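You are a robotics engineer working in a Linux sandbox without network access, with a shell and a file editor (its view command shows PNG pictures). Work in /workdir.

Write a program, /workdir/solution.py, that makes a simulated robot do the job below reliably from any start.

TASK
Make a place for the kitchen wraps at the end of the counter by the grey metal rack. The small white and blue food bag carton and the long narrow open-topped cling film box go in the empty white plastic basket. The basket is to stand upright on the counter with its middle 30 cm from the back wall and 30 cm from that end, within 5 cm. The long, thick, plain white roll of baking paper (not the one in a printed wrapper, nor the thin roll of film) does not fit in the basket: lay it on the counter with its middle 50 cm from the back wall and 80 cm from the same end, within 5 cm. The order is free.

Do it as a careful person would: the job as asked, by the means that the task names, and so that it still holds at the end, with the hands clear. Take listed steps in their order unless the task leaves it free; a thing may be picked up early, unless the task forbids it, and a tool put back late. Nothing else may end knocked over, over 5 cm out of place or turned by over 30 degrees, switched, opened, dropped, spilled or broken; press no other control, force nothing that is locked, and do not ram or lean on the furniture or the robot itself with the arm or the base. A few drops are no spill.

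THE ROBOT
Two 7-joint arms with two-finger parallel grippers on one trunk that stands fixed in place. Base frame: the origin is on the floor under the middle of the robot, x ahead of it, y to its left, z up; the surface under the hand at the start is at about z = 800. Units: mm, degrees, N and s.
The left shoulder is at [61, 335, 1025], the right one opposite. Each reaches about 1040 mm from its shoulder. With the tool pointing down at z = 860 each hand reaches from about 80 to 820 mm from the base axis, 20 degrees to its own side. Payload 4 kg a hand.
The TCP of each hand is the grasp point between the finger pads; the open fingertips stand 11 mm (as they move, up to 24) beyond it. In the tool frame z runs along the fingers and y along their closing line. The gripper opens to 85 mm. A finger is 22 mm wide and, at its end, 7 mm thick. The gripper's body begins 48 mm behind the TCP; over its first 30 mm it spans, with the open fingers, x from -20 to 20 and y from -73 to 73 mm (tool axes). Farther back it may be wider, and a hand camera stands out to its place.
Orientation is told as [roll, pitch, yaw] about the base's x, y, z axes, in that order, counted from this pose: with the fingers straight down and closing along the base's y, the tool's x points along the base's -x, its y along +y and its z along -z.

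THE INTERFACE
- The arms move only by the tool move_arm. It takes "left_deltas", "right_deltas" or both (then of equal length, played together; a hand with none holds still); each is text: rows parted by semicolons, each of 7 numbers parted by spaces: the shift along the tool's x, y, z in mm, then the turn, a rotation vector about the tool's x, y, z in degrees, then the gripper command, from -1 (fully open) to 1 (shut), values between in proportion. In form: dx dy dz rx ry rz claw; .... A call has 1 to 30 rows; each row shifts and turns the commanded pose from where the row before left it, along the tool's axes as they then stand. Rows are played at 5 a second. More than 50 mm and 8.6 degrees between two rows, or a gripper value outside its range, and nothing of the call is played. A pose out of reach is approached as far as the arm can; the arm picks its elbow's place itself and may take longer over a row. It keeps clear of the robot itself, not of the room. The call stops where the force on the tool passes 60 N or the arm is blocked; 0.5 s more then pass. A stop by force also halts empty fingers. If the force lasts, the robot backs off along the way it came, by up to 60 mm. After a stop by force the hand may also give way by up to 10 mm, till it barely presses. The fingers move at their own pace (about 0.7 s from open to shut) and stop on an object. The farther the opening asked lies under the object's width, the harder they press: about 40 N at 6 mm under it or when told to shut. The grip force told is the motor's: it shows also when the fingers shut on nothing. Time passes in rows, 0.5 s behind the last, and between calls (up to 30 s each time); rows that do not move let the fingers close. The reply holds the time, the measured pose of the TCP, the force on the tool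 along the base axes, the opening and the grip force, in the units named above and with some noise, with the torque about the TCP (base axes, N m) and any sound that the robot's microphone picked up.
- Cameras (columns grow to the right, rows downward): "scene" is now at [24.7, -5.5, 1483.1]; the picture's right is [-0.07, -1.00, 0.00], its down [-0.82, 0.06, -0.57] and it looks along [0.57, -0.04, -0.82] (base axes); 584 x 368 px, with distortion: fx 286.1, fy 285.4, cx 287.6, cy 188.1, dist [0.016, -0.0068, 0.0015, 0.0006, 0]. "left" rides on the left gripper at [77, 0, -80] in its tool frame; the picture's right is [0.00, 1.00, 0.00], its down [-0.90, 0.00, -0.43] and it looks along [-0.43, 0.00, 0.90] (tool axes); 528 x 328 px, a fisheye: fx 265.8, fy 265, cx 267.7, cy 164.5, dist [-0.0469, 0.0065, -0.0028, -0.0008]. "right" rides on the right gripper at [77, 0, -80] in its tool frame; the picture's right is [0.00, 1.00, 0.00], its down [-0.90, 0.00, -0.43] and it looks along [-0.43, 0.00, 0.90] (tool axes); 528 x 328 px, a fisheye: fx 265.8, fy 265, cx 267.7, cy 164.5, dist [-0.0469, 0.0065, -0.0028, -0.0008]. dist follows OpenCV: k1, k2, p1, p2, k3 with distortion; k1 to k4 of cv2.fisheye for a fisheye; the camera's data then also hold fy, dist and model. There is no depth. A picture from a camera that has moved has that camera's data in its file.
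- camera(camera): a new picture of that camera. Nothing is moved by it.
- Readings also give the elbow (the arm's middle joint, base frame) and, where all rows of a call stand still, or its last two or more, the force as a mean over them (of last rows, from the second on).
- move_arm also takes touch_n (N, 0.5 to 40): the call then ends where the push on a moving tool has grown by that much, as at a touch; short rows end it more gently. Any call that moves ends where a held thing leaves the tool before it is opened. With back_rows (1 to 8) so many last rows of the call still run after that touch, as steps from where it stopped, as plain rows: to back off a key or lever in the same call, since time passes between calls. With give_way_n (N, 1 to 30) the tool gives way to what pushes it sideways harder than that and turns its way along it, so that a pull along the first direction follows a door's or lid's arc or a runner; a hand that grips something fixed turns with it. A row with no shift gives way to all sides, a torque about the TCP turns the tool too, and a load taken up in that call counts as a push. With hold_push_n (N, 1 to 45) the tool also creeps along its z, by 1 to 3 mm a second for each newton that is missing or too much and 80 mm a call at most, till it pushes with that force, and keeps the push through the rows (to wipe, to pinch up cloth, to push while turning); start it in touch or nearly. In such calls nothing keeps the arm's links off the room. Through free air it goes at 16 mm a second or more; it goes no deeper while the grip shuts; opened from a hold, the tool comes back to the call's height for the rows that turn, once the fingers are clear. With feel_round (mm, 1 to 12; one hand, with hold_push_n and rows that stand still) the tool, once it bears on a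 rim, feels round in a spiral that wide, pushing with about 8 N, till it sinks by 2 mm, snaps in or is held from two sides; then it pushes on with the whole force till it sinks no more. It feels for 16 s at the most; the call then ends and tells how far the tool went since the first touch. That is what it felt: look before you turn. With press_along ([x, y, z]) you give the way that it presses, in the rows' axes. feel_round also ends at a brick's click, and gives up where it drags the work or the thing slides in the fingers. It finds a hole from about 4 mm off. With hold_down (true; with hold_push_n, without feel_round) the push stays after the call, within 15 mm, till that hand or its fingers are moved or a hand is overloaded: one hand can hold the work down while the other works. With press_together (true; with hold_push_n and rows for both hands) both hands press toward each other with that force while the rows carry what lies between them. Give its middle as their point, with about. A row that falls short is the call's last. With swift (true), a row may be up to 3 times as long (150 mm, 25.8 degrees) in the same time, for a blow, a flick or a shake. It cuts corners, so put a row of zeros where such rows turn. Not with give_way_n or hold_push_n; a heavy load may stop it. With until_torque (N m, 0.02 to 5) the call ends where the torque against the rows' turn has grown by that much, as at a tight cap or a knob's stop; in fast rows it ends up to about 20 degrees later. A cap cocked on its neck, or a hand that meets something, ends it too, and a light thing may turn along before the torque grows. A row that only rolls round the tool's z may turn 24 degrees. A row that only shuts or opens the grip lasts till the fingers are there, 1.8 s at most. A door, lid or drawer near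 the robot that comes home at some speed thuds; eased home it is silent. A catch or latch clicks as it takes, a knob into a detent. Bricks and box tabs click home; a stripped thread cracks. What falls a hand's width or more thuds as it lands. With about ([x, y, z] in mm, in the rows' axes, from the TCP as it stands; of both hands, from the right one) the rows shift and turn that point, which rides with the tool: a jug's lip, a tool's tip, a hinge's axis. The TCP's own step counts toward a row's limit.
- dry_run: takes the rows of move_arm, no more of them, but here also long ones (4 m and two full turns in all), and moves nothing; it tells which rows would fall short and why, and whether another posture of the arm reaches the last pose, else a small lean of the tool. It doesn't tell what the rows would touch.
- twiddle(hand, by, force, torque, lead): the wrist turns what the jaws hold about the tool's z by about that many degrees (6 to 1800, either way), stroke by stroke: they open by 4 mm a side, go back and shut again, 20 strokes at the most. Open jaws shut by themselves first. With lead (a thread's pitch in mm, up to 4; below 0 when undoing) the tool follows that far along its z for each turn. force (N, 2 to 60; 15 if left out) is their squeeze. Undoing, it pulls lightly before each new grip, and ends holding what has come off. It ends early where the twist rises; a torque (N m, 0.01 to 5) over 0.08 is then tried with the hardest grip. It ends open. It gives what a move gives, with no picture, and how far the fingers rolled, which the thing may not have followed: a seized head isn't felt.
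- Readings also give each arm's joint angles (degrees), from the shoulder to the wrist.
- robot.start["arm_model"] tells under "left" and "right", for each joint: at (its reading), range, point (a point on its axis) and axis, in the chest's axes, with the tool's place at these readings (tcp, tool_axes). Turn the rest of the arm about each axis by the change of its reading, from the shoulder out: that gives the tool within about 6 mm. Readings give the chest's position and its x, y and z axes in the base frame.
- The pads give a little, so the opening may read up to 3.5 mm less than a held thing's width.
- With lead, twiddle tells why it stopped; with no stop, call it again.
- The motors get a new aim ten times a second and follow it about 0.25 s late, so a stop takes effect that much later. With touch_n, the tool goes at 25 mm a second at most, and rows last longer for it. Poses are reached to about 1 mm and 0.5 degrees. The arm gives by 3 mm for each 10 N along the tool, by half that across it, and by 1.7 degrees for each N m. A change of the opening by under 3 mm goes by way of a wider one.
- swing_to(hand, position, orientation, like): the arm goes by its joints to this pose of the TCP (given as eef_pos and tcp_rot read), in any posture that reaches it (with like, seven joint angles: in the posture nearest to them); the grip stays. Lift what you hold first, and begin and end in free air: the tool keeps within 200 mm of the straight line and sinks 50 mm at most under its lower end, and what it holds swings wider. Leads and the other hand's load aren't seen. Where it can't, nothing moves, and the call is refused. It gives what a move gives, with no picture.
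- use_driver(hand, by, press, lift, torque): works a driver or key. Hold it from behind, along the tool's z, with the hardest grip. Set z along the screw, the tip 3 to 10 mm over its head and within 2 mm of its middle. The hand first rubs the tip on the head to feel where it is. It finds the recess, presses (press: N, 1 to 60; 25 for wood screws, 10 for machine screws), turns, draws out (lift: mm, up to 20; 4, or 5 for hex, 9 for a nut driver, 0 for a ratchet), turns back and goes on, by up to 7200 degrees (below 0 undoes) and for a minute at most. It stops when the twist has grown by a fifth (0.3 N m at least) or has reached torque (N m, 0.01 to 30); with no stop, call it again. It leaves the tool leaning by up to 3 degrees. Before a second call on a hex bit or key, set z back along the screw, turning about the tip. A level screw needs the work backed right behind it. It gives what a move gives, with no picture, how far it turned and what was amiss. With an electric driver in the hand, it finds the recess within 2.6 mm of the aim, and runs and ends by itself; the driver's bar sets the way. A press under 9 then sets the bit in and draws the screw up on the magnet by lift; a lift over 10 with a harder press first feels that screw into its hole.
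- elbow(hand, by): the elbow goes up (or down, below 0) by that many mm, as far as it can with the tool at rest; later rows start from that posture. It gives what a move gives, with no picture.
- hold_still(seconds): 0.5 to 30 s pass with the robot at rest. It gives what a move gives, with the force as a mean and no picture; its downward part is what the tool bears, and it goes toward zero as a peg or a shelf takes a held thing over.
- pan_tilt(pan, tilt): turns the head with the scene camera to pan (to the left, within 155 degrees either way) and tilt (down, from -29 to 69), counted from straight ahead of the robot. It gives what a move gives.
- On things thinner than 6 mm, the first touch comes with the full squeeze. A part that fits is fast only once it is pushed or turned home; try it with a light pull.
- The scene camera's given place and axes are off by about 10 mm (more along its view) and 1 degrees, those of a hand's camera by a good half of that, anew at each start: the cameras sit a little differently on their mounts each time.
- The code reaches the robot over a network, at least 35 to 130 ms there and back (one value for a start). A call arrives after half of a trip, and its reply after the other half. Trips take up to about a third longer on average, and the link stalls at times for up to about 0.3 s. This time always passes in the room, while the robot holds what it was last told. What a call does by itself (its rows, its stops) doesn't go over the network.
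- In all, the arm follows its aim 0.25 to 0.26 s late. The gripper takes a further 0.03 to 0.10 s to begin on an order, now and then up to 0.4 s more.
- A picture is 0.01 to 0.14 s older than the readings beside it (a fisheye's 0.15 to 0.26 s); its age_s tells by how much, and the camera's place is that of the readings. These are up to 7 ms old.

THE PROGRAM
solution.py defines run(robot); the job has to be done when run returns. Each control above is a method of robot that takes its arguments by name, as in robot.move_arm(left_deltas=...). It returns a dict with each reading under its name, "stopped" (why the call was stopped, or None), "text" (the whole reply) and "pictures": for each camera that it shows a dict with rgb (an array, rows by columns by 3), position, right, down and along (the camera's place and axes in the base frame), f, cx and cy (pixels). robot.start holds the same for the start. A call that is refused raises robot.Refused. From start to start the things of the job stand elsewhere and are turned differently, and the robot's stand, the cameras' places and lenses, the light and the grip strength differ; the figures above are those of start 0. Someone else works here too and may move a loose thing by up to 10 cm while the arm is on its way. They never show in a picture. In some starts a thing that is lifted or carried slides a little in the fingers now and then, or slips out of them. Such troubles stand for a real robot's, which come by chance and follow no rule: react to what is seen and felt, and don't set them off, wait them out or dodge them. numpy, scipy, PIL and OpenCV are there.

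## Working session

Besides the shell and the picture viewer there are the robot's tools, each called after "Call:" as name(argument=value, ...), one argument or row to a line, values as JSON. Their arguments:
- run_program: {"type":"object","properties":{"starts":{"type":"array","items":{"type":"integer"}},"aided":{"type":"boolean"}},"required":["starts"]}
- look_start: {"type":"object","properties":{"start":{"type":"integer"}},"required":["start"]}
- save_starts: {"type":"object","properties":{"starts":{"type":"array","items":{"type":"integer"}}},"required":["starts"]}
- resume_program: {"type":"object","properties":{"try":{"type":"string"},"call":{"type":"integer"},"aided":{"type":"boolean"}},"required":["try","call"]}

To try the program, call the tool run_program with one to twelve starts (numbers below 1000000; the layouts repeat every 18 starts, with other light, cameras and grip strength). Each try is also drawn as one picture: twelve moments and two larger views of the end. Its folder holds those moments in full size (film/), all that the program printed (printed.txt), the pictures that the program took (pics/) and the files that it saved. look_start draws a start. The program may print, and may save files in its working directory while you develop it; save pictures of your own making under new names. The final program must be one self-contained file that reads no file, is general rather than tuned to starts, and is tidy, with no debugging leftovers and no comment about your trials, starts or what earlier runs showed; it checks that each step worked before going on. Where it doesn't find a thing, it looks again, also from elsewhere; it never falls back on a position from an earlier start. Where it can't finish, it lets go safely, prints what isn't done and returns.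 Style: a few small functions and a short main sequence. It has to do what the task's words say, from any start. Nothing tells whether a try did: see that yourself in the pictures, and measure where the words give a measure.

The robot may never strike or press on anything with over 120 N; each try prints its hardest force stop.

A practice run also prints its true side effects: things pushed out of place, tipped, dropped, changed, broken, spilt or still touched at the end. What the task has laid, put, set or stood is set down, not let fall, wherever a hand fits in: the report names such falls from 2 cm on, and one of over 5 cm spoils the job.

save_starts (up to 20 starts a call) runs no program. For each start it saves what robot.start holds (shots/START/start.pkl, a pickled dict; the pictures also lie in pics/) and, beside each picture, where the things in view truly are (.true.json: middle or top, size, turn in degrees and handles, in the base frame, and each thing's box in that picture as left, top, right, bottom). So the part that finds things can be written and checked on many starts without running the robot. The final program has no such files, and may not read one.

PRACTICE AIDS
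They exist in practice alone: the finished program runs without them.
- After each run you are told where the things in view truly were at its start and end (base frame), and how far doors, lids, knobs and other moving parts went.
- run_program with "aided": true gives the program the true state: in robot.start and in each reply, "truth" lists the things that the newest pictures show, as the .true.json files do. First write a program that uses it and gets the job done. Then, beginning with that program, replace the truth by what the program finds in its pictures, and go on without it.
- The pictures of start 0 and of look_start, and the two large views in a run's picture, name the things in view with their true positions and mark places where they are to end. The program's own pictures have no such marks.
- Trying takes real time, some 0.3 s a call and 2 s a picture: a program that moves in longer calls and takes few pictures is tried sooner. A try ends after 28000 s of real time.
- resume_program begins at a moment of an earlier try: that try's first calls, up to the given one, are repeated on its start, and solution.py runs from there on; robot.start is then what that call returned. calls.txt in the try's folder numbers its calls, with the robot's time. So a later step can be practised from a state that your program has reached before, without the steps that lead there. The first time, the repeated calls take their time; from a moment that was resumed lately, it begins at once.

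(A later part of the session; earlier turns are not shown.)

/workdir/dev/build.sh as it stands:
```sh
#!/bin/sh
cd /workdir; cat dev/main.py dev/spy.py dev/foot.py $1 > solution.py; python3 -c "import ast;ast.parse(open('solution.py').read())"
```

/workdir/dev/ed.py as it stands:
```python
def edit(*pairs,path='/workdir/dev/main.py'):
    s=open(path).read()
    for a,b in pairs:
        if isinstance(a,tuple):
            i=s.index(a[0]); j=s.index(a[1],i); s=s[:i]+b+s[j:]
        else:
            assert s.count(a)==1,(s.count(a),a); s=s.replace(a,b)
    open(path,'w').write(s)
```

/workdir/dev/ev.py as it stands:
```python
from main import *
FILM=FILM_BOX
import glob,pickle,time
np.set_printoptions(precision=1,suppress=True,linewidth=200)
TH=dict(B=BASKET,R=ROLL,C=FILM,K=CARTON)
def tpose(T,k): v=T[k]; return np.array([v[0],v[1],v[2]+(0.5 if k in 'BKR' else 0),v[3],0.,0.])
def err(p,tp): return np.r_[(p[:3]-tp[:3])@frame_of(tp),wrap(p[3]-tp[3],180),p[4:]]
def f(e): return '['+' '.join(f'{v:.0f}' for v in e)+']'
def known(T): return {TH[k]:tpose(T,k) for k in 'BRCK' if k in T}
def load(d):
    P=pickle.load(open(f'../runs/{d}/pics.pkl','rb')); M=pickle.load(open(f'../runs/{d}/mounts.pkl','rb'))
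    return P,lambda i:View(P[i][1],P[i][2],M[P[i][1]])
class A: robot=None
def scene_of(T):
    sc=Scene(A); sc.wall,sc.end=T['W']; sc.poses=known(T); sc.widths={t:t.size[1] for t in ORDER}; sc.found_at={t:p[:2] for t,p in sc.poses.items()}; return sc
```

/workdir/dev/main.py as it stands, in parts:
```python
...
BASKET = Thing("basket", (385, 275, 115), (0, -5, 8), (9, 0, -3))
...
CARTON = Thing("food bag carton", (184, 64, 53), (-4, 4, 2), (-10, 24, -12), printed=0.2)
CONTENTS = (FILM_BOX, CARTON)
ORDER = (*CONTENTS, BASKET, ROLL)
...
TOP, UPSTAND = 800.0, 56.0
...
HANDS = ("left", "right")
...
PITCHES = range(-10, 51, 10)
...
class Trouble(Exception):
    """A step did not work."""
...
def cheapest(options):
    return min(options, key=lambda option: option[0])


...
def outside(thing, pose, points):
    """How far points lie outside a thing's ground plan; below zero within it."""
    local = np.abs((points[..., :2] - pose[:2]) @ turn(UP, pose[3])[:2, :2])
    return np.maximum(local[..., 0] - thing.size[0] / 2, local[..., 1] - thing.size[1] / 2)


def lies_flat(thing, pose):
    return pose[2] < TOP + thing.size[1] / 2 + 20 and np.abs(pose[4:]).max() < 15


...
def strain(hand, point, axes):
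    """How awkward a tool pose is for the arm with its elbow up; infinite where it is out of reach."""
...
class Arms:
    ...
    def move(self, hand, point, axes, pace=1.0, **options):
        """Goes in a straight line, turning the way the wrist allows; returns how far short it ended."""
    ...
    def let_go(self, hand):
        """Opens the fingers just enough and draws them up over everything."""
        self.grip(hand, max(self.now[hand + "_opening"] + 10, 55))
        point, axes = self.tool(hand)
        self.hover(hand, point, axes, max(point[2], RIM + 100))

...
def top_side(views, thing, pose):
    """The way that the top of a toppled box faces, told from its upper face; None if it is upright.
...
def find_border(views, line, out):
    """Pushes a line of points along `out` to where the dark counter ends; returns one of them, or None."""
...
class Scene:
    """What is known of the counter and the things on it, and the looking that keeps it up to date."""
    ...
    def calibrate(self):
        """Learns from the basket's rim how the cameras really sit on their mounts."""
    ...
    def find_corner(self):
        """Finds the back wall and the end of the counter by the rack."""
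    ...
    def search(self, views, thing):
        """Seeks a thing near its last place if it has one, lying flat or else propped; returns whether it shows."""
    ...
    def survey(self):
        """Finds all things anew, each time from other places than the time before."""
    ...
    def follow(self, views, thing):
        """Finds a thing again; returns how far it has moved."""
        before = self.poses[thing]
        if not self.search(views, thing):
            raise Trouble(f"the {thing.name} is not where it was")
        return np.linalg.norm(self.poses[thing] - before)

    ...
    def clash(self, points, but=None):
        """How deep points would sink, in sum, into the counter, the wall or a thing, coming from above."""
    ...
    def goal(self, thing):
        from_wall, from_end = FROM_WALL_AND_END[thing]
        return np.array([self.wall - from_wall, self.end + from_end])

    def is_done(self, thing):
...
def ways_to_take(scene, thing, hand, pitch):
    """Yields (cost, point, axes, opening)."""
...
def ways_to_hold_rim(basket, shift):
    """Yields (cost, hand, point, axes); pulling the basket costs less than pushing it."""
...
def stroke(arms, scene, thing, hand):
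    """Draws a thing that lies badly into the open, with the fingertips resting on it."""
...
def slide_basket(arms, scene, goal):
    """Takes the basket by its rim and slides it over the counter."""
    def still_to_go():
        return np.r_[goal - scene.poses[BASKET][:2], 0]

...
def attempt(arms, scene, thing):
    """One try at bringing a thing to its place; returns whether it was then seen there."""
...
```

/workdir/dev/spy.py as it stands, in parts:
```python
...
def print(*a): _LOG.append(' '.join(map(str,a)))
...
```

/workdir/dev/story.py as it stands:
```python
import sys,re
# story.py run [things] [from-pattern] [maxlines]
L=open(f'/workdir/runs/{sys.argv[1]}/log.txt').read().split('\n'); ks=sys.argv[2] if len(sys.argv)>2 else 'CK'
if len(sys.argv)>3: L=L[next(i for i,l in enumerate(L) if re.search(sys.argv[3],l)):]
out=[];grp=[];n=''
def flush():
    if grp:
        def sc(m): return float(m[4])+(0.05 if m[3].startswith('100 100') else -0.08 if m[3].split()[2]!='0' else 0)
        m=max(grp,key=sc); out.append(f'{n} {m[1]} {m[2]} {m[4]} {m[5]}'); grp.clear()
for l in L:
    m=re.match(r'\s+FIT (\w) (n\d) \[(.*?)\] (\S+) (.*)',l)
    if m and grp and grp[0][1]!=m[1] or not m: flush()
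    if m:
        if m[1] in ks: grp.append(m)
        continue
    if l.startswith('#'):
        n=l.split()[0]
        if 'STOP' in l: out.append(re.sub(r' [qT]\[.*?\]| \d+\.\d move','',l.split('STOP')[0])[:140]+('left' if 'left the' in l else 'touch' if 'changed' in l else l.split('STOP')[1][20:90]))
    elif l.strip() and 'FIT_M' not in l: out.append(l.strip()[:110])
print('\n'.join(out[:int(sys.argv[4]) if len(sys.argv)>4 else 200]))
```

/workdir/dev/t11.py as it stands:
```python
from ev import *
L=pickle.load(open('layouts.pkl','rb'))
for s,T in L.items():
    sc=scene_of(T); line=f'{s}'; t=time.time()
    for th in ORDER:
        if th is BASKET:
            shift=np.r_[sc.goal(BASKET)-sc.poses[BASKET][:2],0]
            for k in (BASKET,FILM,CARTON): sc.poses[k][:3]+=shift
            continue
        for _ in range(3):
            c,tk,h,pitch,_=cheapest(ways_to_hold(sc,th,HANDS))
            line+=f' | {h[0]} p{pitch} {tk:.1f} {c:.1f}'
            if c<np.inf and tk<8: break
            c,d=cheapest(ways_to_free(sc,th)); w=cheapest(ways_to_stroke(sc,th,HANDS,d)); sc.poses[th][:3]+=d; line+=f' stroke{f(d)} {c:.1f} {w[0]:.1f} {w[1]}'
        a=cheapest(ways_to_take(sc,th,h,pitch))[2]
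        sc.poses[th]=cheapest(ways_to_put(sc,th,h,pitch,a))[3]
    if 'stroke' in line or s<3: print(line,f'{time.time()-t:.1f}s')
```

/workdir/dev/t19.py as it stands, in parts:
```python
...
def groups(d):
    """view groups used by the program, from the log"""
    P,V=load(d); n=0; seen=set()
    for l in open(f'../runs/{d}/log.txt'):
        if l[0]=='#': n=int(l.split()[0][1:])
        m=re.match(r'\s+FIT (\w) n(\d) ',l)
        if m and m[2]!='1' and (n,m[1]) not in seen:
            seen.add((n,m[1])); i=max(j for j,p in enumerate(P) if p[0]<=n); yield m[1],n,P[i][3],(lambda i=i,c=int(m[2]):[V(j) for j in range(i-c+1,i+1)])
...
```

View /tmp/a.png

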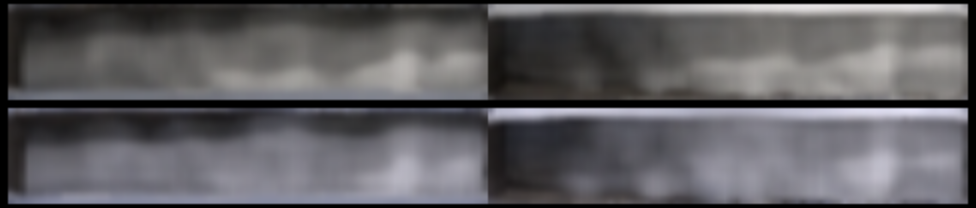

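```bash
cd /workdir/dev; python3 - <<'E'
from ed import edit
edit(("colour[..., 1].max(0)","np.median(colour[..., 1], 0)"),("gap > 0.3)","gap > 0.35)"),
('''        """Which points lie within another known thing than `but` and the basket."""
        return sum((outside(thing, pose, points) < 0) & (abs(points[:, 2] - pose[2]) < 25)
                   for thing, pose in self.poses.items() if thing not in (but, BASKET))
''','''        """Where the middle of `but` cannot be: too low for the counter, or within another box or roll."""
        return (points[:, 2] < TOP + 22) + sum((outside(thing, pose, points) < 0) & (abs(points[:, 2] - pose[2]) < 25)
                                               for thing, pose in self.poses.items() if thing not in (but, BASKET))
'''))
E
sed -i 's/CAP=420/CAP=480/' spy.py; python3 t37.py 028_start27 028_start15; ./build.sh dev/drop.py
```

```text
0 7 ink [0.002, 0.001, 0.0, 0.0, 0.0, 0.0, 0.0] gap [0.3, 0.34, 0.35, 0.37, 0.62, 0.7] med [0.76, 0.83, 0.91, 0.92, 0.95, 1.04]
1 0 ink [] gap [] med []
```

Call:
run_program(
  starts=[10,9,13,14,15,17,21,22],
  aided=true,
)

```text
start 10: the program ran to its end; ended at 962 s after 480 calls; force stops 0; side effects: carton was dropped, not set down; picture: runs/029_start10/film.png
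truly, at the start (base frame, mm): food bag carton middle [757.0, 52.0, 826.0], turned 98.0 degrees; white basket top [469.0, -28.0, 804.0], turned 171.0 degrees; cling film box middle [507.0, 336.0, 824.0], turned -167.0 degrees; white basket middle [469.0, -28.0, 857.0], turned 171.0 degrees; counter end top [680.0, -400.0, 800.0], turned -90.0 degrees; unwrapped baking paper roll middle [633.0, 223.0, 825.0], turned -177.0 degrees; black counter top [610.0, 490.0, 800.0], turned -90.0 degrees
truly, at the end (base frame, mm): food bag carton middle [609.0, -86.0, 826.0], turned 163.0 degrees; white basket top [484.0, -250.0, 804.0], turned 173.0 degrees; cling film box middle [489.0, -212.0, 832.0], turned -8.0 degrees; white basket middle [484.0, -250.0, 857.0], turned 173.0 degrees; counter end top [680.0, -400.0, 800.0], turned -90.0 degrees; unwrapped baking paper roll middle [633.0, 223.0, 825.0], turned -177.0 degrees; black counter top [610.0, 490.0, 800.0], turned -90.0 degrees; carton flap middle [519.0, -59.0, 824.0], turned to 0.0 degrees (shut 0.0, open 170.0); kitchen scale tare button middle [727.0, 309.0, 819.0], slid to -0.0 (shut 0.0, open 2.0); large folded baking paper sheet middle [447.0, 800.0, 800.0], its own corners [[368.0, 620.0, 800.0], [368.0, 620.0, 800.0], [367.0, 980.0, 800.0], [367.0, 980.0, 800.0]], 52% lying open
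truly, parts that move: carton flap turns from 0 (shut) to 170 (open) degrees: 0 at the start, 0 to 0 on the way, 0 at the end; kitchen scale tare button slides from 0 (shut) to 2 (open) mm: -0 at the start, -0 to -0 on the way, -0 at the end; second drawer slides from 0 (shut) to 595 (open) mm: 0 at the start, 0 to 0 on the way, 0 at the end; kettle switch turns from 0 (shut) to 14 (open) degrees: 0 at the start, 0 to 0 on the way, 0 at the end; rear dust tab turns from 0 (shut) to 150 (open) degrees: 0 at the start, 0 to 0 on the way, 0 at the end; third drawer slides from 0 (shut) to 595 (open) mm: 0 at the start, 0 to 0 on the way, 0 at the end
DROP clin (496, 133, 824, -179, 90, 48) Looking again: the cling film box slipped out. Looking again: the cling film box has moved. Looking again: the cling film box was not set down in its place. Looking again: the cling film box was not set down in its place. Looking again: the cling film box was not set down in its place. DROP food (609, -86, 826, 163, 0, 53) Looking again: the food bag carton slipped out. Crash r: call cap
 t=962 cpu=123

start 9: the program ran to its end; ended at 985 s after 480 calls; force stops 0; side effects: carton is still touched; picture: runs/029_start9/film.png
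truly, at the start (base frame, mm): food bag carton middle [634.0, -38.0, 826.0], turned 172.0 degrees; white basket top [352.0, -62.0, 804.0], turned -90.0 degrees; cling film box middle [298.0, 360.0, 824.0], turned -136.0 degrees; white basket middle [352.0, -62.0, 857.0], turned -90.0 degrees; counter end top [630.0, -450.0, 800.0], turned -90.0 degrees; unwrapped baking paper roll middle [460.0, 192.0, 825.0], turned 1.0 degrees; black counter top [560.0, 440.0, 800.0], turned -90.0 degrees; carton flap middle [542.0, -26.0, 824.0], turned to 0.0 degrees (shut 0.0, open 170.0); kitchen scale tare button middle [645.0, 340.0, 819.0], slid to -0.0 (shut 0.0, open 2.0)
truly, at the end (base frame, mm): food bag carton middle [384.0, -62.0, 966.0], turned 88.0 degrees; white basket top [423.0, -60.0, 804.0], turned -91.0 degrees; cling film box middle [460.0, -61.0, 832.0], turned -91.0 degrees; white basket middle [423.0, -60.0, 857.0], turned -91.0 degrees; counter end top [630.0, -450.0, 800.0], turned -90.0 degrees; unwrapped baking paper roll middle [460.0, 192.0, 825.0], turned 1.0 degrees; black counter top [560.0, 440.0, 800.0], turned -90.0 degrees; carton flap middle [387.0, 31.0, 964.0], turned to 0.0 degrees (shut 0.0, open 170.0); top drawer middle [512.0, 45.0, 675.0], slid to 0.0 (shut 0.0, open 595.0)
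truly, parts that move: carton flap turns from 0 (shut) to 170 (open) degrees: 0 at the start, 0 to 0 on the way, 0 at the end; kitchen scale tare button slides from 0 (shut) to 2 (open) mm: -0 at the start, -0 to -0 on the way, -0 at the end; right wide cupboard door turns from 0 (shut) to 108 (open) degrees: 0 at the start, 0 to 0 on the way, 0 at the end; second drawer slides from 0 (shut) to 595 (open) mm: 0 at the start, 0 to 0 on the way, 0 at the end; third drawer slides from 0 (shut) to 595 (open) mm: 0 at the start, 0 to 0 on the way, 0 at the end; top drawer slides from 0 (shut) to 595 (open) mm: 0 at the start, 0 to 0 on the way, 0 at the end
DROP clin (366, 11, 893, -98, 25, 178) Looking again: the cling film box slipped out. Looking again: the cling film box slipped out. DROP food (298, -2, 830, -99, 180, 53) Looking again: the food bag carton slipped out. Looking again: the food bag carton was not set down in its place. Looking again: the food bag carton slipped out. Crash r: call cap
 t=985 cpu=118

start 13: the program ran to its end; ended at 1063 s after 480 calls; force stops 0; side effects: carton is still touched; picture: runs/029_start13/film.png
truly, at the start (base frame, mm): food bag carton middle [799.0, 80.0, 826.0], turned 3.0 degrees; white basket top [444.0, 30.0, 804.0], turned -151.0 degrees; cling film box middle [373.0, 521.0, 824.0], turned 9.0 degrees; white basket middle [444.0, 30.0, 857.0], turned -151.0 degrees; counter end top [680.0, -400.0, 800.0], turned -90.0 degrees; unwrapped baking paper roll middle [746.0, 285.0, 825.0], turned 0.0 degrees; black counter top [610.0, 490.0, 800.0], turned -90.0 degrees
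truly, at the end (base frame, mm): food bag carton middle [489.0, -105.0, 1029.0], turned 27.0 degrees; white basket top [476.0, -74.0, 804.0], turned -154.0 degrees; cling film box middle [461.0, -42.0, 833.0], turned 26.0 degrees; white basket middle [476.0, -74.0, 857.0], turned -154.0 degrees; counter end top [680.0, -400.0, 800.0], turned -90.0 degrees; unwrapped baking paper roll middle [746.0, 285.0, 825.0], turned 0.0 degrees; black counter top [610.0, 490.0, 800.0], turned -90.0 degrees; carton flap middle [571.0, -63.0, 1028.0], turned to 0.0 degrees (shut 0.0, open 170.0); large folded baking paper sheet middle [447.0, 800.0, 800.0], its own corners [[368.0, 620.0, 800.0], [368.0, 620.0, 800.0], [367.0, 980.0, 800.0], [367.0, 980.0, 800.0]], 52% lying open
truly, parts that move: kitchen scale tare button slides from 0 (shut) to 2 (open) mm: -0 at the start, -0 to -0 on the way, -0 at the end; carton flap turns from 0 (shut) to 170 (open) degrees: 0 at the start, 0 to 0 on the way, 0 at the end; kettle switch turns from 0 (shut) to 14 (open) degrees: 0 at the start, 0 to 0 on the way, 0 at the end; right wide cupboard door turns from 0 (shut) to 108 (open) degrees: 0 at the start, 0 to 0 on the way, 0 at the end; second drawer slides from 0 (shut) to 595 (open) mm: 0 at the start, 0 to 0 on the way, 0 at the end
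DROP clin (410, 198, 824, 25, 0, 48) Looking again: the cling film box slipped out. Looking again: the cling film box has moved. DROP food (568, -37, 886, -95, 55, 163) Looking again: the food bag carton slipped out. Looking again: the fingertips did not land on the food bag carton. Crash r: call cap
 t=1063 cpu=178

start 14: the program ran to its end; ended at 1021 s after 482 calls; force stops 0; side effects: none; picture: runs/029_start14/film.png
truly, at the start (base frame, mm): food bag carton middle [807.0, -18.0, 826.0], turned 25.0 degrees; white basket top [500.0, -34.0, 804.0], turned -90.0 degrees; cling film box middle [556.0, 412.0, 824.0], turned -130.0 degrees; white basket middle [500.0, -34.0, 857.0], turned -90.0 degrees; counter end top [730.0, -400.0, 800.0], turned -90.0 degrees; unwrapped baking paper roll middle [765.0, 201.0, 825.0], turned 0.0 degrees; black counter top [660.0, 490.0, 800.0], turned -90.0 degrees
truly, at the end (base frame, mm): food bag carton middle [711.0, -351.0, 830.0], turned 91.0 degrees; cling film box middle [782.0, -348.0, 832.0], turned 91.0 degrees; white basket middle [749.0, -349.0, 857.0], turned -89.0 degrees; unwrapped baking paper roll middle [547.0, 154.0, 826.0], turned 0.0 degrees; black counter top [660.0, 490.0, 800.0], turned -90.0 degrees
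truly, parts that move: kitchen scale tare button slides from 0 (shut) to 2 (open) mm: -0 at the start, -0 to -0 on the way, -0 at the end; carton flap turns from 0 (shut) to 170 (open) degrees: 0 at the start, 0 to 0.2 on the way, 0 at the end; kettle switch turns from 0 (shut) to 14 (open) degrees: 0 at the start, 0 to 0 on the way, 0 at the end; second drawer slides from 0 (shut) to 595 (open) mm: 0 at the start, 0 to 0 on the way, 0 at the end; front dust tab turns from 0 (shut) to 150 (open) degrees: 0.2 at the start, 0.2 to 0.2 on the way, 0.2 at the end; end cupboard door turns from 0 (shut) to 108 (open) degrees: 0 at the start, 0 to 0 on the way, 0 at the end; third drawer slides from 0 (shut) to 595 (open) mm: 0 at the start, 0 to 0 on the way, 0 at the end
Looking again: the cling film box slipped out. DROP clin (537, 45, 939, 114, 2, 52) Looking again: the cling film box slipped out. DROP food (538, 0, 889, 75, 88, 67) Looking again: the food bag carton slipped out. Looking again: the baking paper roll slipped out. Looking again: the baking paper roll slipped out. Crash r: call cap
 t=1020 cpu=142

start 15: the program ran to its end; ended at 835 s after 402 calls; force stops 0; side effects: none; picture: runs/029_start15/film.png
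truly, at the start (base frame, mm): food bag carton middle [808.0, -153.0, 826.0], turned -45.0 degrees; white basket top [459.0, -79.0, 804.0], turned 98.0 degrees; cling film box middle [416.0, 454.0, 824.0], turned 10.0 degrees; white basket middle [459.0, -79.0, 857.0], turned 98.0 degrees; counter end top [680.0, -500.0, 800.0], turned -90.0 degrees; unwrapped baking paper roll middle [617.0, 185.0, 825.0], turned 0.0 degrees; black counter top [610.0, 390.0, 800.0], turned -90.0 degrees; kitchen scale tare button middle [629.0, 291.0, 819.0], slid to -0.0 (shut 0.0, open 2.0)
truly, at the end (base frame, mm): food bag carton middle [663.0, -452.0, 830.0], turned 97.0 degrees; white basket top [699.0, -446.0, 804.0], turned 97.0 degrees; cling film box middle [732.0, -442.0, 832.0], turned -83.0 degrees; white basket middle [699.0, -446.0, 857.0], turned 97.0 degrees; counter end top [680.0, -500.0, 800.0], turned -90.0 degrees; unwrapped baking paper roll middle [499.0, 52.0, 826.0], turned 0.0 degrees; black counter top [610.0, 390.0, 800.0], turned -90.0 degrees; large folded baking paper sheet middle [447.0, 700.0, 800.0], its own corners [[368.0, 520.0, 800.0], [368.0, 520.0, 800.0], [367.0, 880.0, 800.0], [367.0, 880.0, 800.0]], 52% lying open
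truly, parts that move: kitchen scale tare button slides from 0 (shut) to 2 (open) mm: -0 at the start, -0 to -0 on the way, -0 at the end; carton flap turns from 0 (shut) to 170 (open) degrees: 0 at the start, 0 to 0.1 on the way, 0 at the end; kettle switch turns from 0 (shut) to 14 (open) degrees: 0 at the start, 0 to 0 on the way, 0 at the end; right wide cupboard door turns from 0 (shut) to 108 (open) degrees: 0 at the start, 0 to 0 on the way, 0 at the end; second drawer slides from 0 (shut) to 595 (open) mm: 0 at the start, 0 to 0 on the way, 0 at the end; third drawer slides from 0 (shut) to 595 (open) mm: 0 at the start, 0 to 0 on the way, 0 at the end; front dust tab turns from 0 (shut) to 150 (open) degrees: 0 at the start, 0 to 0 on the way, 0 at the end; end cupboard door turns from 0 (shut) to 108 (open) degrees: 0 at the start, 0 to 0 on the way, 0 at the end
DROP clin (430, 363, 824, -6, 0, 48) Looking again: the cling film box slipped out. Looking again: the cling film box slipped out. DROP food (443, -113, 868, 66, 31, 128) Looking again: the food bag carton slipped out. Everything is in place. t=835 cpu=107

start 17: the program ran to its end; ended at 607 s after 298 calls; force stops 0; side effects: none; picture: runs/029_start17/film.png
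truly, at the start (base frame, mm): food bag carton middle [807.0, -31.0, 826.0], turned -10.0 degrees; white basket top [440.0, 52.0, 804.0], turned -173.0 degrees; cling film box middle [387.0, 440.0, 824.0], turned -119.0 degrees; white basket middle [440.0, 52.0, 857.0], turned -173.0 degrees; counter end top [680.0, -400.0, 800.0], turned -90.0 degrees; unwrapped baking paper roll middle [754.0, 285.0, 825.0], turned 0.0 degrees; black counter top [610.0, 490.0, 800.0], turned -90.0 degrees
truly, at the end (base frame, mm): food bag carton middle [702.0, -387.0, 830.0], turned 7.0 degrees; white basket top [701.0, -350.0, 804.0], turned -173.0 degrees; cling film box middle [696.0, -314.0, 832.0], turned -173.0 degrees; white basket middle [701.0, -350.0, 857.0], turned -173.0 degrees; counter end top [680.0, -400.0, 800.0], turned -90.0 degrees; unwrapped baking paper roll middle [501.0, 152.0, 825.0], turned 0.0 degrees; black counter top [610.0, 490.0, 800.0], turned -90.0 degrees; large folded baking paper sheet middle [447.0, 800.0, 800.0], its own corners [[368.0, 620.0, 800.0], [368.0, 620.0, 800.0], [367.0, 980.0, 800.0], [367.0, 980.0, 800.0]], 52% lying open
truly, parts that move: kitchen scale tare button slides from 0 (shut) to 2 (open) mm: -0 at the start, -0 to -0 on the way, -0 at the end; carton flap turns from 0 (shut) to 170 (open) degrees: 0 at the start, 0 to 0 on the way, 0 at the end; kettle switch turns from 0 (shut) to 14 (open) degrees: 0 at the start, 0 to 0 on the way, 0 at the end; right wide cupboard door turns from 0 (shut) to 108 (open) degrees: 0 at the start, 0 to 0 on the way, 0 at the end; second drawer slides from 0 (shut) to 595 (open) mm: 0 at the start, 0 to 0 on the way, 0 at the end; third drawer slides from 0 (shut) to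 595 (open) mm: 0 at the start, 0 to 0 on the way, 0 at the end
DROP clin (438, 102, 831, -170, 105, 58) Looking again: the cling film box slipped out. DROP food (633, -13, 941, -2, 0, 53) Looking again: the food bag carton slipped out. Everything is in place. t=607 cpu=77

start 21: the program ran to its end; ended at 936 s after 481 calls; force stops 0; side effects: foil box tipped; picture: runs/029_start21/film.png
truly, at the start (base frame, mm): food bag carton middle [725.0, -208.0, 826.0], turned -145.0 degrees; white basket top [383.0, -89.0, 804.0], turned 63.0 degrees; cling film box middle [405.0, 383.0, 824.0], turned -143.0 degrees; white basket middle [383.0, -89.0, 857.0], turned 63.0 degrees; counter end top [630.0, -500.0, 800.0], turned -90.0 degrees; unwrapped baking paper roll middle [709.0, 185.0, 825.0], turned 0.0 degrees; black counter top [560.0, 390.0, 800.0], turned -90.0 degrees
truly, at the end (base frame, mm): food bag carton middle [684.0, -466.0, 830.0], turned -118.0 degrees; white basket top [651.0, -448.0, 804.0], turned 62.0 degrees; cling film box middle [585.0, -413.0, 832.0], turned -118.0 degrees; white basket middle [651.0, -448.0, 857.0], turned 62.0 degrees; counter end top [630.0, -500.0, 800.0], turned -90.0 degrees; unwrapped baking paper roll middle [452.0, 51.0, 825.0], turned 0.0 degrees; black counter top [560.0, 390.0, 800.0], turned -90.0 degrees; kitchen scale tare button middle [721.0, 290.0, 819.0], slid to -0.0 (shut 0.0, open 2.0); kitchen scale middle [804.0, 350.0, 809.0], turned -87.0 degrees; kettle base plug middle [938.0, 500.0, 1030.0], turned -90.0 degrees
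truly, parts that move: carton flap turns from 0 (shut) to 170 (open) degrees: 0 at the start, 0 to 0.1 on the way, 0 at the end; kitchen scale tare button slides from 0 (shut) to 2 (open) mm: -0 at the start, -0 to -0 on the way, -0 at the end; kettle switch turns from 0 (shut) to 14 (open) degrees: 0 at the start, 0 to 0 on the way, 0 at the end; kettle lid turns from 0 (shut) to 82 (open) degrees: -0 at the start, -0 to -0 on the way, -0 at the end; right wide cupboard door turns from 0 (shut) to 108 (open) degrees: 0 at the start, 0 to 0 on the way, 0 at the end; second drawer slides from 0 (shut) to 595 (open) mm: 0 at the start, 0 to 0 on the way, 0 at the end; front dust tab turns from 0 (shut) to 150 (open) degrees: 0 at the start, 0 to 0 on the way, 0 at the end; end cupboard door turns from 0 (shut) to 108 (open) degrees: 0 at the start, 0 to 0 on the way, 0 at the end
Looking again: the cling film box has moved. DROP clin (363, 10, 894, -111, 26, 181) Looking again: the cling film box slipped out. DROP food (470, -103, 881, -117, 72, 79) Looking again: the food bag carton slipped out. Looking again: the fingertips did not land on the cling film box. Looking again: the food bag carton got stuck. Crash r: call cap
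 t=936 cpu=138

start 22: the program ran to its end; ended at 1005 s after 481 calls; force stops 0; side effects: none; picture: runs/029_start22/film.png
truly, at the start (base frame, mm): food bag carton middle [655.0, -42.0, 826.0], turned -12.0 degrees; white basket top [359.0, 50.0, 804.0], turned -90.0 degrees; cling film box middle [381.0, 515.0, 824.0], turned 26.0 degrees; white basket middle [359.0, 50.0, 857.0], turned -90.0 degrees; counter end top [680.0, -400.0, 800.0], turned -90.0 degrees; unwrapped baking paper roll middle [624.0, 285.0, 825.0], turned 0.0 degrees; black counter top [610.0, 490.0, 800.0], turned -90.0 degrees
truly, at the end (base frame, mm): food bag carton middle [657.0, -355.0, 830.0], turned 93.0 degrees; white basket top [696.0, -351.0, 804.0], turned -87.0 degrees; cling film box middle [732.0, -349.0, 832.0], turned -87.0 degrees; white basket middle [696.0, -351.0, 857.0], turned -87.0 degrees; counter end top [680.0, -400.0, 800.0], turned -90.0 degrees; unwrapped baking paper roll middle [503.0, 150.0, 825.0], turned 0.0 degrees; black counter top [610.0, 490.0, 800.0], turned -90.0 degrees; large folded baking paper sheet middle [447.0, 800.0, 800.0], its own corners [[368.0, 620.0, 800.0], [368.0, 620.0, 800.0], [367.0, 980.0, 800.0], [367.0, 980.0, 800.0]], 52% lying open
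truly, parts that move: kitchen scale tare button slides from 0 (shut) to 2 (open) mm: -0 at the start, -0 to -0 on the way, -0 at the end; carton flap turns from 0 (shut) to 170 (open) degrees: 0 at the start, 0 to 0 on the way, 0 at the end; kettle switch turns from 0 (shut) to 14 (open) degrees: 0 at the start, 0 to 0 on the way, 0 at the end; right wide cupboard door turns from 0 (shut) to 108 (open) degrees: 0 at the start, 0 to 0 on the way, 0 at the end; second drawer slides from 0 (shut) to 595 (open) mm: 0 at the start, 0 to 0 on the way, 0 at the end; third drawer slides from 0 (shut) to 595 (open) mm: 0 at the start, 0 to 0 on the way, 0 at the end
DROP clin (384, 122, 892, -68, 25, 176) Looking again: the cling film box slipped out. DROP food (292, 17, 845, -90, 140, 82) Looking again: the food bag carton slipped out. Looking again: the fingertips did not land on the food bag carton. Crash r: call cap
 t=1004 cpu=123
```

```bash
cd /workdir/dev; python3 story.py 029_start10 C DROP 70 | grep -vE " n5 |BELOW|REACH_R|TOP_SIDE B" | sed -E 's/ B\([^)]*\)//' | cut -c1-125
```

```text
DROP clin (496, 133, 824, -179, 90, 48)
Looking again: the cling film box slipped out.
#82 C n2 0.82 [495 135 824 0 0 0] err[1 -2 0 -1]
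TOP_SIDE C [0 -10 -0] true tilt 90
#134 C n2 0.86 [497 133 824 2 0 0] err[-1 0 0 1]
TOP_SIDE C [0 -10 -0] true tilt 90
Looking again: the cling film box has moved.
#163 C n2 0.81 [425 100 824 2 0 0] err[-2 -0 0 1]
TOP_SIDE C [0 -10 -0] true tilt 90
#214 C n2 0.82 [425 101 824 1 0 0] err[-2 -0 0 0]
TOP_SIDE C [0 -10 -0] true tilt 90
#223 r p[749 -396 888] r[60 5 -171] F[0.5 -0.6 -2.2] o48.0 g33.7 C(747, -401, 885, 180, 29, 69) touch
#226 r p[427 102 830] r[-0 10 -178] F[0.8 0.4 -3.6] o48.0 g34.5 C(424, 101, 824, -179, 89, 49) touch
Looking again: the cling film box was not set down in its place.
#251 C n2 0.84 [427 101 824 2 0 0] err[-3 1 0 1]
TOP_SIDE C [0 -10 -0] true tilt 90
#260 r p[751 -395 888] r[60 5 -171] F[-0.4 -0.7 -1.9] o47.2 g29.6 C(748, -401, 885, -180, 29, 68) touch
#263 r p[427 99 831] r[-0 10 -178] F[0.3 0.7 -1.9] o47.6 g29.1 C(424, 99, 824, -179, 89, 49) touch
Looking again: the cling film box was not set down in its place.
#288 C n2 0.84 [426 99 824 2 0 0] err[-2 -0 0 1]
TOP_SIDE C [0 -10 -0] true tilt 90
#297 r p[552 -396 945] r[60 5 -12] F[1.0 0.4 -0.5] o48.4 g20.1 C(553, -394, 954, -17, 14, 79) touch
#300 r p[425 99 841] r[-0 10 -178] F[-0.6 -0.3 -2.8] o48.4 g20.1 C(425, 89, 843, 180, 74, 86) touch
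Looking again: the cling film box was not set down in its place.
#325 C n2 0.90 [434 71 822 -2 9 -0] err[-8 2 -2 0]
TOP_SIDE C [-0 -10 0] true tilt 90
#347 C n2 0.89 [573 84 824 207 0 0] err[2 -0 0 -0]
TOP_SIDE C None true tilt 0
#369 C n2 0.79 [572 83 824 207 0 0] err[1 -0 0 -0]
TOP_SIDE C None true tilt 0
#392 r p[490 -213 838] r[0 10 172] F[0.2 -0.7 -0.5] o48.0 g32.9 C(489, -212, 832, -8, 0, 49) touch
#401 C n2 0.78 [490 -212 824 -8 0 0] err[1 0 -8 0]
TOP_SIDE C None true tilt 0
TOP_SIDE K None true tilt 0
DROP food (609, -86, 826, 163, 0, 53)
Looking again: the food bag carton slipped out.
TOP_SIDE K None true tilt 0
#451 r p[608 -86 883] r[0 -0 165] F[0.3 0.5 0.4] o4.6 g0.1 touch
STROKE (609, -86, 826, 163, 0, 53)
TOP_SIDE K None true tilt 0
Crash r: call cap
```

```bash
cd /workdir/dev; python3 story.py 029_start21 CK "DROP food" 80 | grep -vE "BELOW|TOP_SIDE [BR]" | sed -E 's/ B\([^)]*\)//' | cut -c1-135
```

```text
DROP food (470, -103, 881, -117, 72, 79)
Looking again: the food bag carton slipped out.
#175 C n5 0.66 [407 -93 852 53 17 -26] err[-6 -16 20 -10]
#175 K n5 0.77 [473 -103 879 64 -0 15] edge err[-1 2 -2 1]
#184 C n3 0.73 [419 -106 830 62 0 0] err[-0 1 -2 -1]
TOP_SIDE C [-9 5 0] true tilt 1
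#187 r p[418 -107 900] r[0 0 -118] F[-0.7 -0.2 1.9] o4.7 g0.0 K(471, -104, 881, -117, 74, 79) C(418, -106, 832, -117, 1, 53) touch
#188 r p[419 -107 900] r[0 0 -118] F[-0.2 -0.1 0.6] o4.7 g0.0 K(472, -103, 881, -117, 74, 79) C(419, -106, 832, -117, 1, 53) touch
Looking again: the fingertips did not land on the cling film box.
#207 C n5 0.68 [434 -111 830 63 0 0] err[-2 -1 -2 -0]
#207 K n5 0.83 [491 -112 883 63 3 10] edge err[-1 0 1 0]
#213 C n2 0.82 [434 -116 824 63 0 0] err[2 1 -8 -0]
TOP_SIDE C None true tilt 1
#223 K n3 0.85 [489 -112 881 63 -3 8] edge err[-0 -2 -1 0]
TOP_SIDE K None true tilt 79
#227 l p[496 -107 942] r[-0 20 63] F[-0.1 0.1 0.3] o3.8 g0.0 K(489, -113, 882, -117, 78, 76) touch
STROKE (479, -125, 881, -117, 71, 80)
#248 C n5 0.69 [434 -113 830 63 0 0] err[-1 0 -2 -0]
#248 K n5 0.76 [479 -123 884 63 0 10] err[-2 -1 3 0]
#257 K n3 0.89 [490 -130 886 63 0 6] err[-0 12 5 -0]
TOP_SIDE K None true tilt 71
REACH_ROUND (('right', 0), np.True_)
Looking again: the food bag carton got stuck.
#300 C n5 0.66 [443 -115 830 61 0 0] err[-2 -4 -2 -0]
#300 K n5 0.63 [488 -145 838 64 0 0] edge err[-0 -0 2 2]
#307 K n2 0.94 [486 -144 838 62 0 0] edge err[-0 -3 2 0]
TOP_SIDE K [-9 5 0] true tilt 90
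#312 l p[486 -145 874] r[0 50 62] F[-0.8 -0.2 1.0] o73.1 g0.6 C(445, -119, 832, -119, 91, 51) touch
REACH_ROUND (('left', 50), np.False_)
#316 l p[489 -137 894] r[0 20 62] F[0.2 1.2 0.8] o3.5 g0.5 touch
STROKE (508, -156, 836, -120, 90, 64)
#337 C n5 0.77 [444 -118 824 62 0 0] err[-0 -2 -8 1]
#337 K n5 0.79 [508 -157 838 62 0 0] edge err[1 0 2 2]
#343 K n2 0.99 [508 -155 838 60 0 0] edge err[-1 -1 2 0]
TOP_SIDE K [-9 5 0] true tilt 90
REACH_ROUND (('right', 10), np.True_)
#359 r p[502 -497 843] r[-60 5 172] F[0.5 -0.2 0.6] o52.8 g6.7 K(499, -490, 839, 180, 30, 78) touch
#372 K n2 1.16 [495 -523 826 -3 0 0] err[0 -1 1 -0]
TOP_SIDE K None true tilt 0
#388 C n5 0.70 [445 -117 830 61 0 0] err[-1 0 -2 -1]
#388 K n5 1.03 [496 -522 832 -3 0 0] edge err[-1 -3 6 0]
#394 K n2 1.16 [495 -523 826 -3 0 0] err[0 -1 1 0]
TOP_SIDE K None true tilt 0
REACH_ROUND (('right', 10), np.True_)
#412 r p[542 -174 839] r[0 10 -118] F[-0.8 0.3 0.5] o63.1 g6.1 K(544, -172, 831, -119, 0, 53) touch
#421 K n2 1.09 [543 -173 832 62 0 0] err[1 -0 2 1]
TOP_SIDE K None true tilt 0
REACH_ROUND (('left', 10), np.True_)
#464 l p[452 51 834] r[0 10 -180] F[0.2 0.3 -3.1] o50.9 g32.5 R(452, 51, 826, 0, 0, 51) touch
Crash r: call cap
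```

```bash
cd /workdir/dev; for s in 13 22 9; do echo "== $s"; python3 story.py 029_start$s K "DROP food" 60 | grep -vE " n5 |BELOW|TOP_SIDE [BRC]" | sed -E 's/ [BC]\([^)]*\)//g; s/ F\[[^]]*\]//' | cut -c1-110 | head -24; done
```

```text
== 13
DROP food (568, -37, 886, -95, 55, 163)
Looking again: the food bag carton slipped out.
#427 K n3 0.72 [573 -33 875 -99 19 45] err[-4 4 -11 -4]
TOP_SIDE K None true tilt 55
#432 r p[559 -38 896] r[43 12 -106] o85.2 g0.1 K(564, -37, 883, -96, 63, 157) touch
REACH_ROUND (('right', -10), np.False_)
#436 r p[554 -35 936] r[-0 -0 172] o4.7 g0.0 K(574, -35, 874, -87, 25, 132) touch
Looking again: the fingertips did not land on the food bag carton.
#461 K n2 0.99 [582 -37 874 -65 29 -3] err[1 -0 3 -1]
TOP_SIDE K None true tilt 28
#466 r p[581 -46 889] r[2 -19 116] o84.7 g0.0 touch
REACH_ROUND (('right', 10), np.True_)
Crash r: call cap
== 22
DROP food (292, 17, 845, -90, 140, 82)
Looking again: the food bag carton slipped out.
#152 K n2 0.86 [300 14 869 89 5 -6] err[3 8 24 -1]
TOP_SIDE K None true tilt 140
#156 r p[302 8 900] r[0 -0 -90] o3.1 g0.1 K(293, 17, 845, -90, 142, 81) touch
STROKE (293, 17, 845, -90, 142, 81)
#183 K n2 0.75 [299 6 832 89 0 0] err[11 6 -12 -1]
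TOP_SIDE K None true tilt 142
#187 r p[297 6 903] r[0 -0 -92] o4.1 g0.1 K(293, 17, 844, -90, 147, 79) touch
Looking again: the fingertips did not land on the food bag carton.
#212 K n2 0.95 [291 15 832 91 0 0] err[2 -1 2 1]
TOP_SIDE K [10 0 -0] true tilt 180
#216 r p[292 14 881] r[-0 -0 -90] o3.3 g0.1 touch
STROKE (316, 18, 830, -90, 180, 53)
#244 K n2 1.07 [313 15 832 90 0 0] err[3 -3 2 0]
TOP_SIDE K [10 0 -0] true tilt 180
REACH_ROUND (('left', 0), np.True_)
#258 l p[652 98 847] r[-60 0 0] o63.6 g5.3 K(655, 90, 842, -178, 121, 83) touch
#271 K n2 1.12 [652 55 826 181 0 0] err[3 0 0 -1]
TOP_SIDE K [0 -10 0] true tilt 180
#294 K n2 1.09 [654 56 826 183 0 0] err[1 0 0 1]
TOP_SIDE K [0 -10 0] true tilt 180
REACH_ROUND (('left', 10), np.True_)
#308 l p[651 98 844] r[61 5 168] o63.7 g3.9 K(651, 91, 841, 158, 120, 82) touch
== 9
DROP food (298, -2, 830, -99, 180, 53)
Looking again: the food bag carton slipped out.
#187 K n2 1.07 [297 -4 832 81 0 0] err[2 -0 2 -0]
TOP_SIDE K [10 -2 -0] true tilt 180
#191 l p[297 -2 881] r[0 -0 81] o4.6 g0.3 K(300, -3, 830, -99, 180, 53) touch
#193 l p[312 -24 887] r[-0 -0 81] o3.9 g0.2 left
STROKE (316, -23, 830, -100, 180, 53)
#219 K n2 1.00 [314 -25 832 81 0 0] err[3 -1 2 1]
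TOP_SIDE K [10 -2 -0] true tilt 180
REACH_ROUND (('left', 10), np.True_)
#231 l p[500 -148 965] r[-60 5 -8] o63.5 g5.3 K(502, -161, 957, -174, 120, 90) touch
#234 l p[313 -25 845] r[-0 10 81] o63.5 g4.8 K(314, -23, 831, -99, 180, 53) touch
Looking again: the food bag carton was not set down in its place.
#264 r p[387 -61 867] r[-0 0 -91] o68.5 g0.3 touch
REACH_ROUND (('right', 0), np.False_)
#268 r p[403 -62 879] r[-0 40 -1] o3.2 g0.0 touch
STROKE (463, -63, 835, -91, 11, 61)
REACH_ROUND (('right', 10), np.True_)
#308 r p[460 -62 837] r[0 10 -91] o47.8 g21.2 K(384, -21, 830, -100, 180, 53) B(422, -60, 858, touch
#324 K n2 1.02 [383 -23 832 81 0 0] err[2 -0 2 1]
TOP_SIDE K [10 -2 -0] true tilt 180
REACH_ROUND (('left', 20), np.True_)
#338 l p[703 153 849] r[-62 10 22] o63.4 g6.6 K(714, 143, 841, -140, 120, 82) touch
#351 K n2 1.17 [697 163 832 219 0 0] edge err[2 -1 0 1]
```

```bash
cd /workdir/dev; cp main.py main_v19.py; python3 - <<'E'
from ed import edit
edit(
('itertools.product((-0.45, 0, 0.45), (-0.5, 0, 0.5), (-0.5,))','itertools.product(np.linspace(-0.45, 0.45, 5), (-0.5, 0, 0.5), (-0.5,))'),
('for x in (250, 350, 450) for y in range(250, 851, 100)]','for x in (250, 350, 450) for y in range(150, 851, 100)]'),
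('''        yield strain(hand, point, axes) + strain(hand, back, axes) + scene.clash(hull, but=thing) / 6, point, axes, pose
''','''        clash = scene.clash(hull, but=thing) + np.clip(25 - outside(BASKET, scene.poses[BASKET], hull), 0, 30).sum()
        yield strain(hand, point, axes) + strain(hand, back, axes) + clash / 3, point, axes, pose
'''),
('''        """Measures a thing closely, from several sides so that the lamp's glare cannot mislead."""
''','''        """Measures a thing and what is in it closely, from several sides so that the lamp's glare cannot mislead."""
'''),
('''        self.follow(views, thing)
        self.toppled[thing] = top_side(views, thing, self.poses[thing])
''','''        for each in (thing, *filter(self.is_done, CONTENTS if thing is BASKET else ())):
            self.follow(views, each)
            self.toppled[each] = top_side(views, each, self.poses[each])
'''),
(('def free(','def fetch'),'''def free(arms, scene, thing, hand):
    """Makes room round a thing that lies badly: the basket's rim is drawn off it, or it is drawn out."""
    pose, basket = scene.poses[thing], scene.poses[BASKET]
    aside = basket + np.r_[(scene.goal(BASKET) - basket[:2]) * (0.1, 0.25), 0, 0, 0, 0]
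    gap = outside(BASKET, basket, pose)
    if lies_flat(thing, pose) and -25 < gap < 70 and outside(BASKET, aside, pose) > gap + 30:
        arms.let_go(hand)
        slide_basket(arms, scene, aside[:2])
    else:
        stroke(arms, scene, thing, hand)


'''),
(('def run(robot)','    except (Trouble, robot.Refused)'),'''def run(robot):
    arms = Arms(robot)
    scene = Scene(arms)
    tries_left = dict.fromkeys(ORDER, 12)
    try:
        scene.calibrate()
        scene.find_corner()
        scene.survey()
        while to_do := [thing for thing in scene.to_do() if tries_left[thing]]:
            for thing in to_do:
                tries_left[thing] -= 1
                if not attempt(arms, scene, thing):
                    break
            scene.survey()
'''),
('''        return outside(BASKET, self.poses[BASKET], pose) < -50 and lies_flat(thing, pose)
''','''        return outside(BASKET, self.poses[BASKET], pose) < -50 and lies_flat(thing, pose)

    def to_do(self):
        """The things in sight that are not in place; what is propped on another comes first."""
        things = [thing for thing in ORDER if thing in self.poses and not self.is_done(thing)]
        return sorted(things, key=lambda thing: 0 if lies_flat(thing, self.poses[thing]) else -self.poses[thing][2])
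'''))
E
python3 t11.py; cat > t38.py <<'E'
from ev import *
import main,sys,re,os
from t19 import groups
for d in sorted(os.listdir('../runs')):
    if not os.path.exists(f'../runs/{d}/pics.pkl') or not d.startswith(tuple(sys.argv[1:])): continue
    o=[]
    for k,n,T,views in groups(d):
        if k!='B': continue
        vs=views()
        if len(vs)!=2 or vs[-1].camera=='scene': continue
        sc=scene_of(T); sc.set_down={FILM,CARTON}; sc.toppled=dict.fromkeys(ORDER)
        for kk in 'CK':
            th=TH[kk]
            if not sc.is_done(th): continue
            log=[]; old=main.cheapest
            def ch(x): r=old(x); log.append(r); return r
            main.cheapest=ch; ok=sc.search(vs,th); main.cheapest=old
            o.append(f'{kk}{-log[-1][0]:.2f}/{np.linalg.norm(err(log[-1][1],tpose(T,kk))[:2]):.0f}'+('' if ok and top_side(vs,th,sc.poses[th]) is None and T[kk][4]<45 else f' TOP {top_side(vs,th,log[-1][1]) is not None} true {T[kk][4]}'))
    print(d,*o)
E
python3 t38.py 028 029_start21
```

```text
0 | l p0 -1.1 3.0 | r p30 -0.3 8.5 | l p10 -0.9 -0.5 0.4s
1 | l p10 -1.0 2.1 | l p-10 inf inf stroke[-73 -53 0] 1.5 1.3 left | r p40 -0.2 5.9 | l p10 -0.8 -0.1 1.2s
2 | l p10 0.2 3.1 | r p10 -1.1 2.6 | l p10 -1.0 -0.3 0.4s
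028_start11 C0.90/0 K1.12/2 C0.93/1 K1.12/2
028_start13 C0.87/1 K1.05/2 C0.90/1 K1.13/1
028_start14 C0.88/3 K1.10/3 C0.95/1 K1.14/2
028_start15 C0.92/1 K1.10/1 C0.96/1 K1.15/1
028_start16 C0.90/1 K1.19/2 C0.95/0 K1.19/1
028_start17 C0.82/2 K1.05/1 C0.90/1 K1.17/1
028_start20 C0.91/0 K1.10/1 C0.96/2 K1.13/2
028_start24 C0.90/2 K1.06/2 C0.95/1 K1.09/1
028_start25 C0.93/0 K1.08/1 C0.97/2 K1.14/2
028_start27 C0.86/1 K1.02/1 C0.91/1 K1.11/1
028_start28 C0.76/1 K1.08/2 C0.82/1 K1.08/1
028_start30 C0.83/0 K1.08/1 C0.87/1 K1.12/1
029_start21 C0.90/1 TOP True true 91 K1.07/1 C0.81/1 TOP True true 90 K1.09/1
```

```bash
cd /workdir/dev; python3 - <<'E'
from ed import edit
edit(('''        """The things in sight that are not in place; what is propped on another comes first."""
        things = [thing for thing in ORDER if thing in self.poses and not self.is_done(thing)]
        return sorted(things, key=lambda thing: 0 if lies_flat(thing, self.poses[thing]) else -self.poses[thing][2])
''','''        """The things in sight that are not in place; a box that is propped on something comes first."""
        propped = {thing: pose[2] for thing, pose in self.poses.items()
                   if thing in CONTENTS and not lies_flat(thing, pose)}
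        things = [thing for thing in ORDER if thing in self.poses and not self.is_done(thing)]
        return sorted(things, key=lambda thing: -propped.get(thing, 0))
'''))
E
awk 'length>120 {print FNR": "$0}' main.py; python3 -m pyflakes main.py 2>&1 | head; python3 - <<'E'
import re
s=open('/workdir/dev/main.py').read()
print([n for n in set(re.findall(r'\b[A-Z][A-Z_]{2,}\b',s))|set(re.findall(r'def (\w+)',s)) if len(re.findall(r'\b'+n+r'\b',s))<2])
E
```

```text
440:             wall = find_border(views, np.linspace((650, -550, TOP + UPSTAND), (650, -100, TOP + UPSTAND)), np.r_[1, 0, 0])
470:             found += [seek(0.08, shape, (*rough[:5], 0), (20, 20, 20, 10, 25, 45), 10000) for shape in (thing, *on_edge)]
631:         cost = min(way[0] for hold in itertools.product(HANDS, PITCHES[::2]) for way in ways_to_take(after, thing, *hold))
761:     if cost == np.inf or arms.move(hand, point - 60 * axes[:, 2], axes) > 10 or arms.move(hand, point, axes, touch_n=6) > 8:
python3.13: No module named pyflakes
['MORPH_CLOSE', 'ZYX', 'INTER_LINEAR', 'run']
```

```bash
cd /workdir/dev; python3 - <<'E'
from ed import edit
edit(('''            wall = find_border(views, np.linspace((650, -550, TOP + UPSTAND), (650, -100, TOP + UPSTAND)), np.r_[1, 0, 0])
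''','''            line = np.linspace((650, -550, TOP + UPSTAND), (650, -100, TOP + UPSTAND))
            wall = find_border(views, line, np.r_[1, 0, 0])
'''),
('''        on_edge = [replace(thing, size=(thing.size[0], thing.size[2], thing.size[1]))] if thing is CARTON else []
        for shape in (thing, *on_edge):
''','''        on_its_side = replace(thing, size=(thing.size[0], thing.size[2], thing.size[1]))
        shapes = (thing, on_its_side) if thing is CARTON else (thing,)
        for shape in shapes:
'''),
('for shape in (thing, *on_edge)]','for shape in shapes]'),
('''        cost = min(way[0] for hold in itertools.product(HANDS, PITCHES[::2]) for way in ways_to_take(after, thing, *hold))
        cost = min(cost, 60 + np.linalg.norm(pose[:2] + shift[:2]) / 10)
''','''        taking = min(cheapest(ways_to_take(after, thing, hand, pitch))[0] for hand in HANDS for pitch in PITCHES[::2])
        cost = min(taking, 60 + np.linalg.norm(pose[:2] + shift[:2]) / 10)  # if still out of reach, nearer is better
'''),
('''    cost, hand, point, axes = cheapest(ways_to_hold_rim(scene.poses[BASKET], still_to_go()))
''','''    cost, hand, point, axes = cheapest(ways_to_hold_rim(scene.poses[BASKET], still_to_go()))
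    if cost == np.inf:
        raise Trouble("the basket is out of reach")
'''),
('if cost == np.inf or arms.move(hand, point - 60','if arms.move(hand, point - 60'))
E
awk 'length>120 {print FNR}' main.py; python3 t11.py; python3 t38.py 028_start11; cp main.py main_v20.py; cp main.py ../solution.py; wc -l main.py
```

```text
0 | l p0 -1.1 3.0 | r p30 -0.3 8.5 | l p10 -0.9 -0.5 0.8s
1 | l p10 -1.0 2.1 | l p-10 inf inf stroke[-73 -53 0] 1.5 1.3 left | r p40 -0.2 5.9 | l p10 -0.8 -0.1 2.2s
2 | l p10 0.2 3.1 | r p10 -1.1 2.6 | l p10 -1.0 -0.3 0.7s
028_start11 C0.90/0 K1.12/2 C0.93/1 K1.12/2
845 main.py
```

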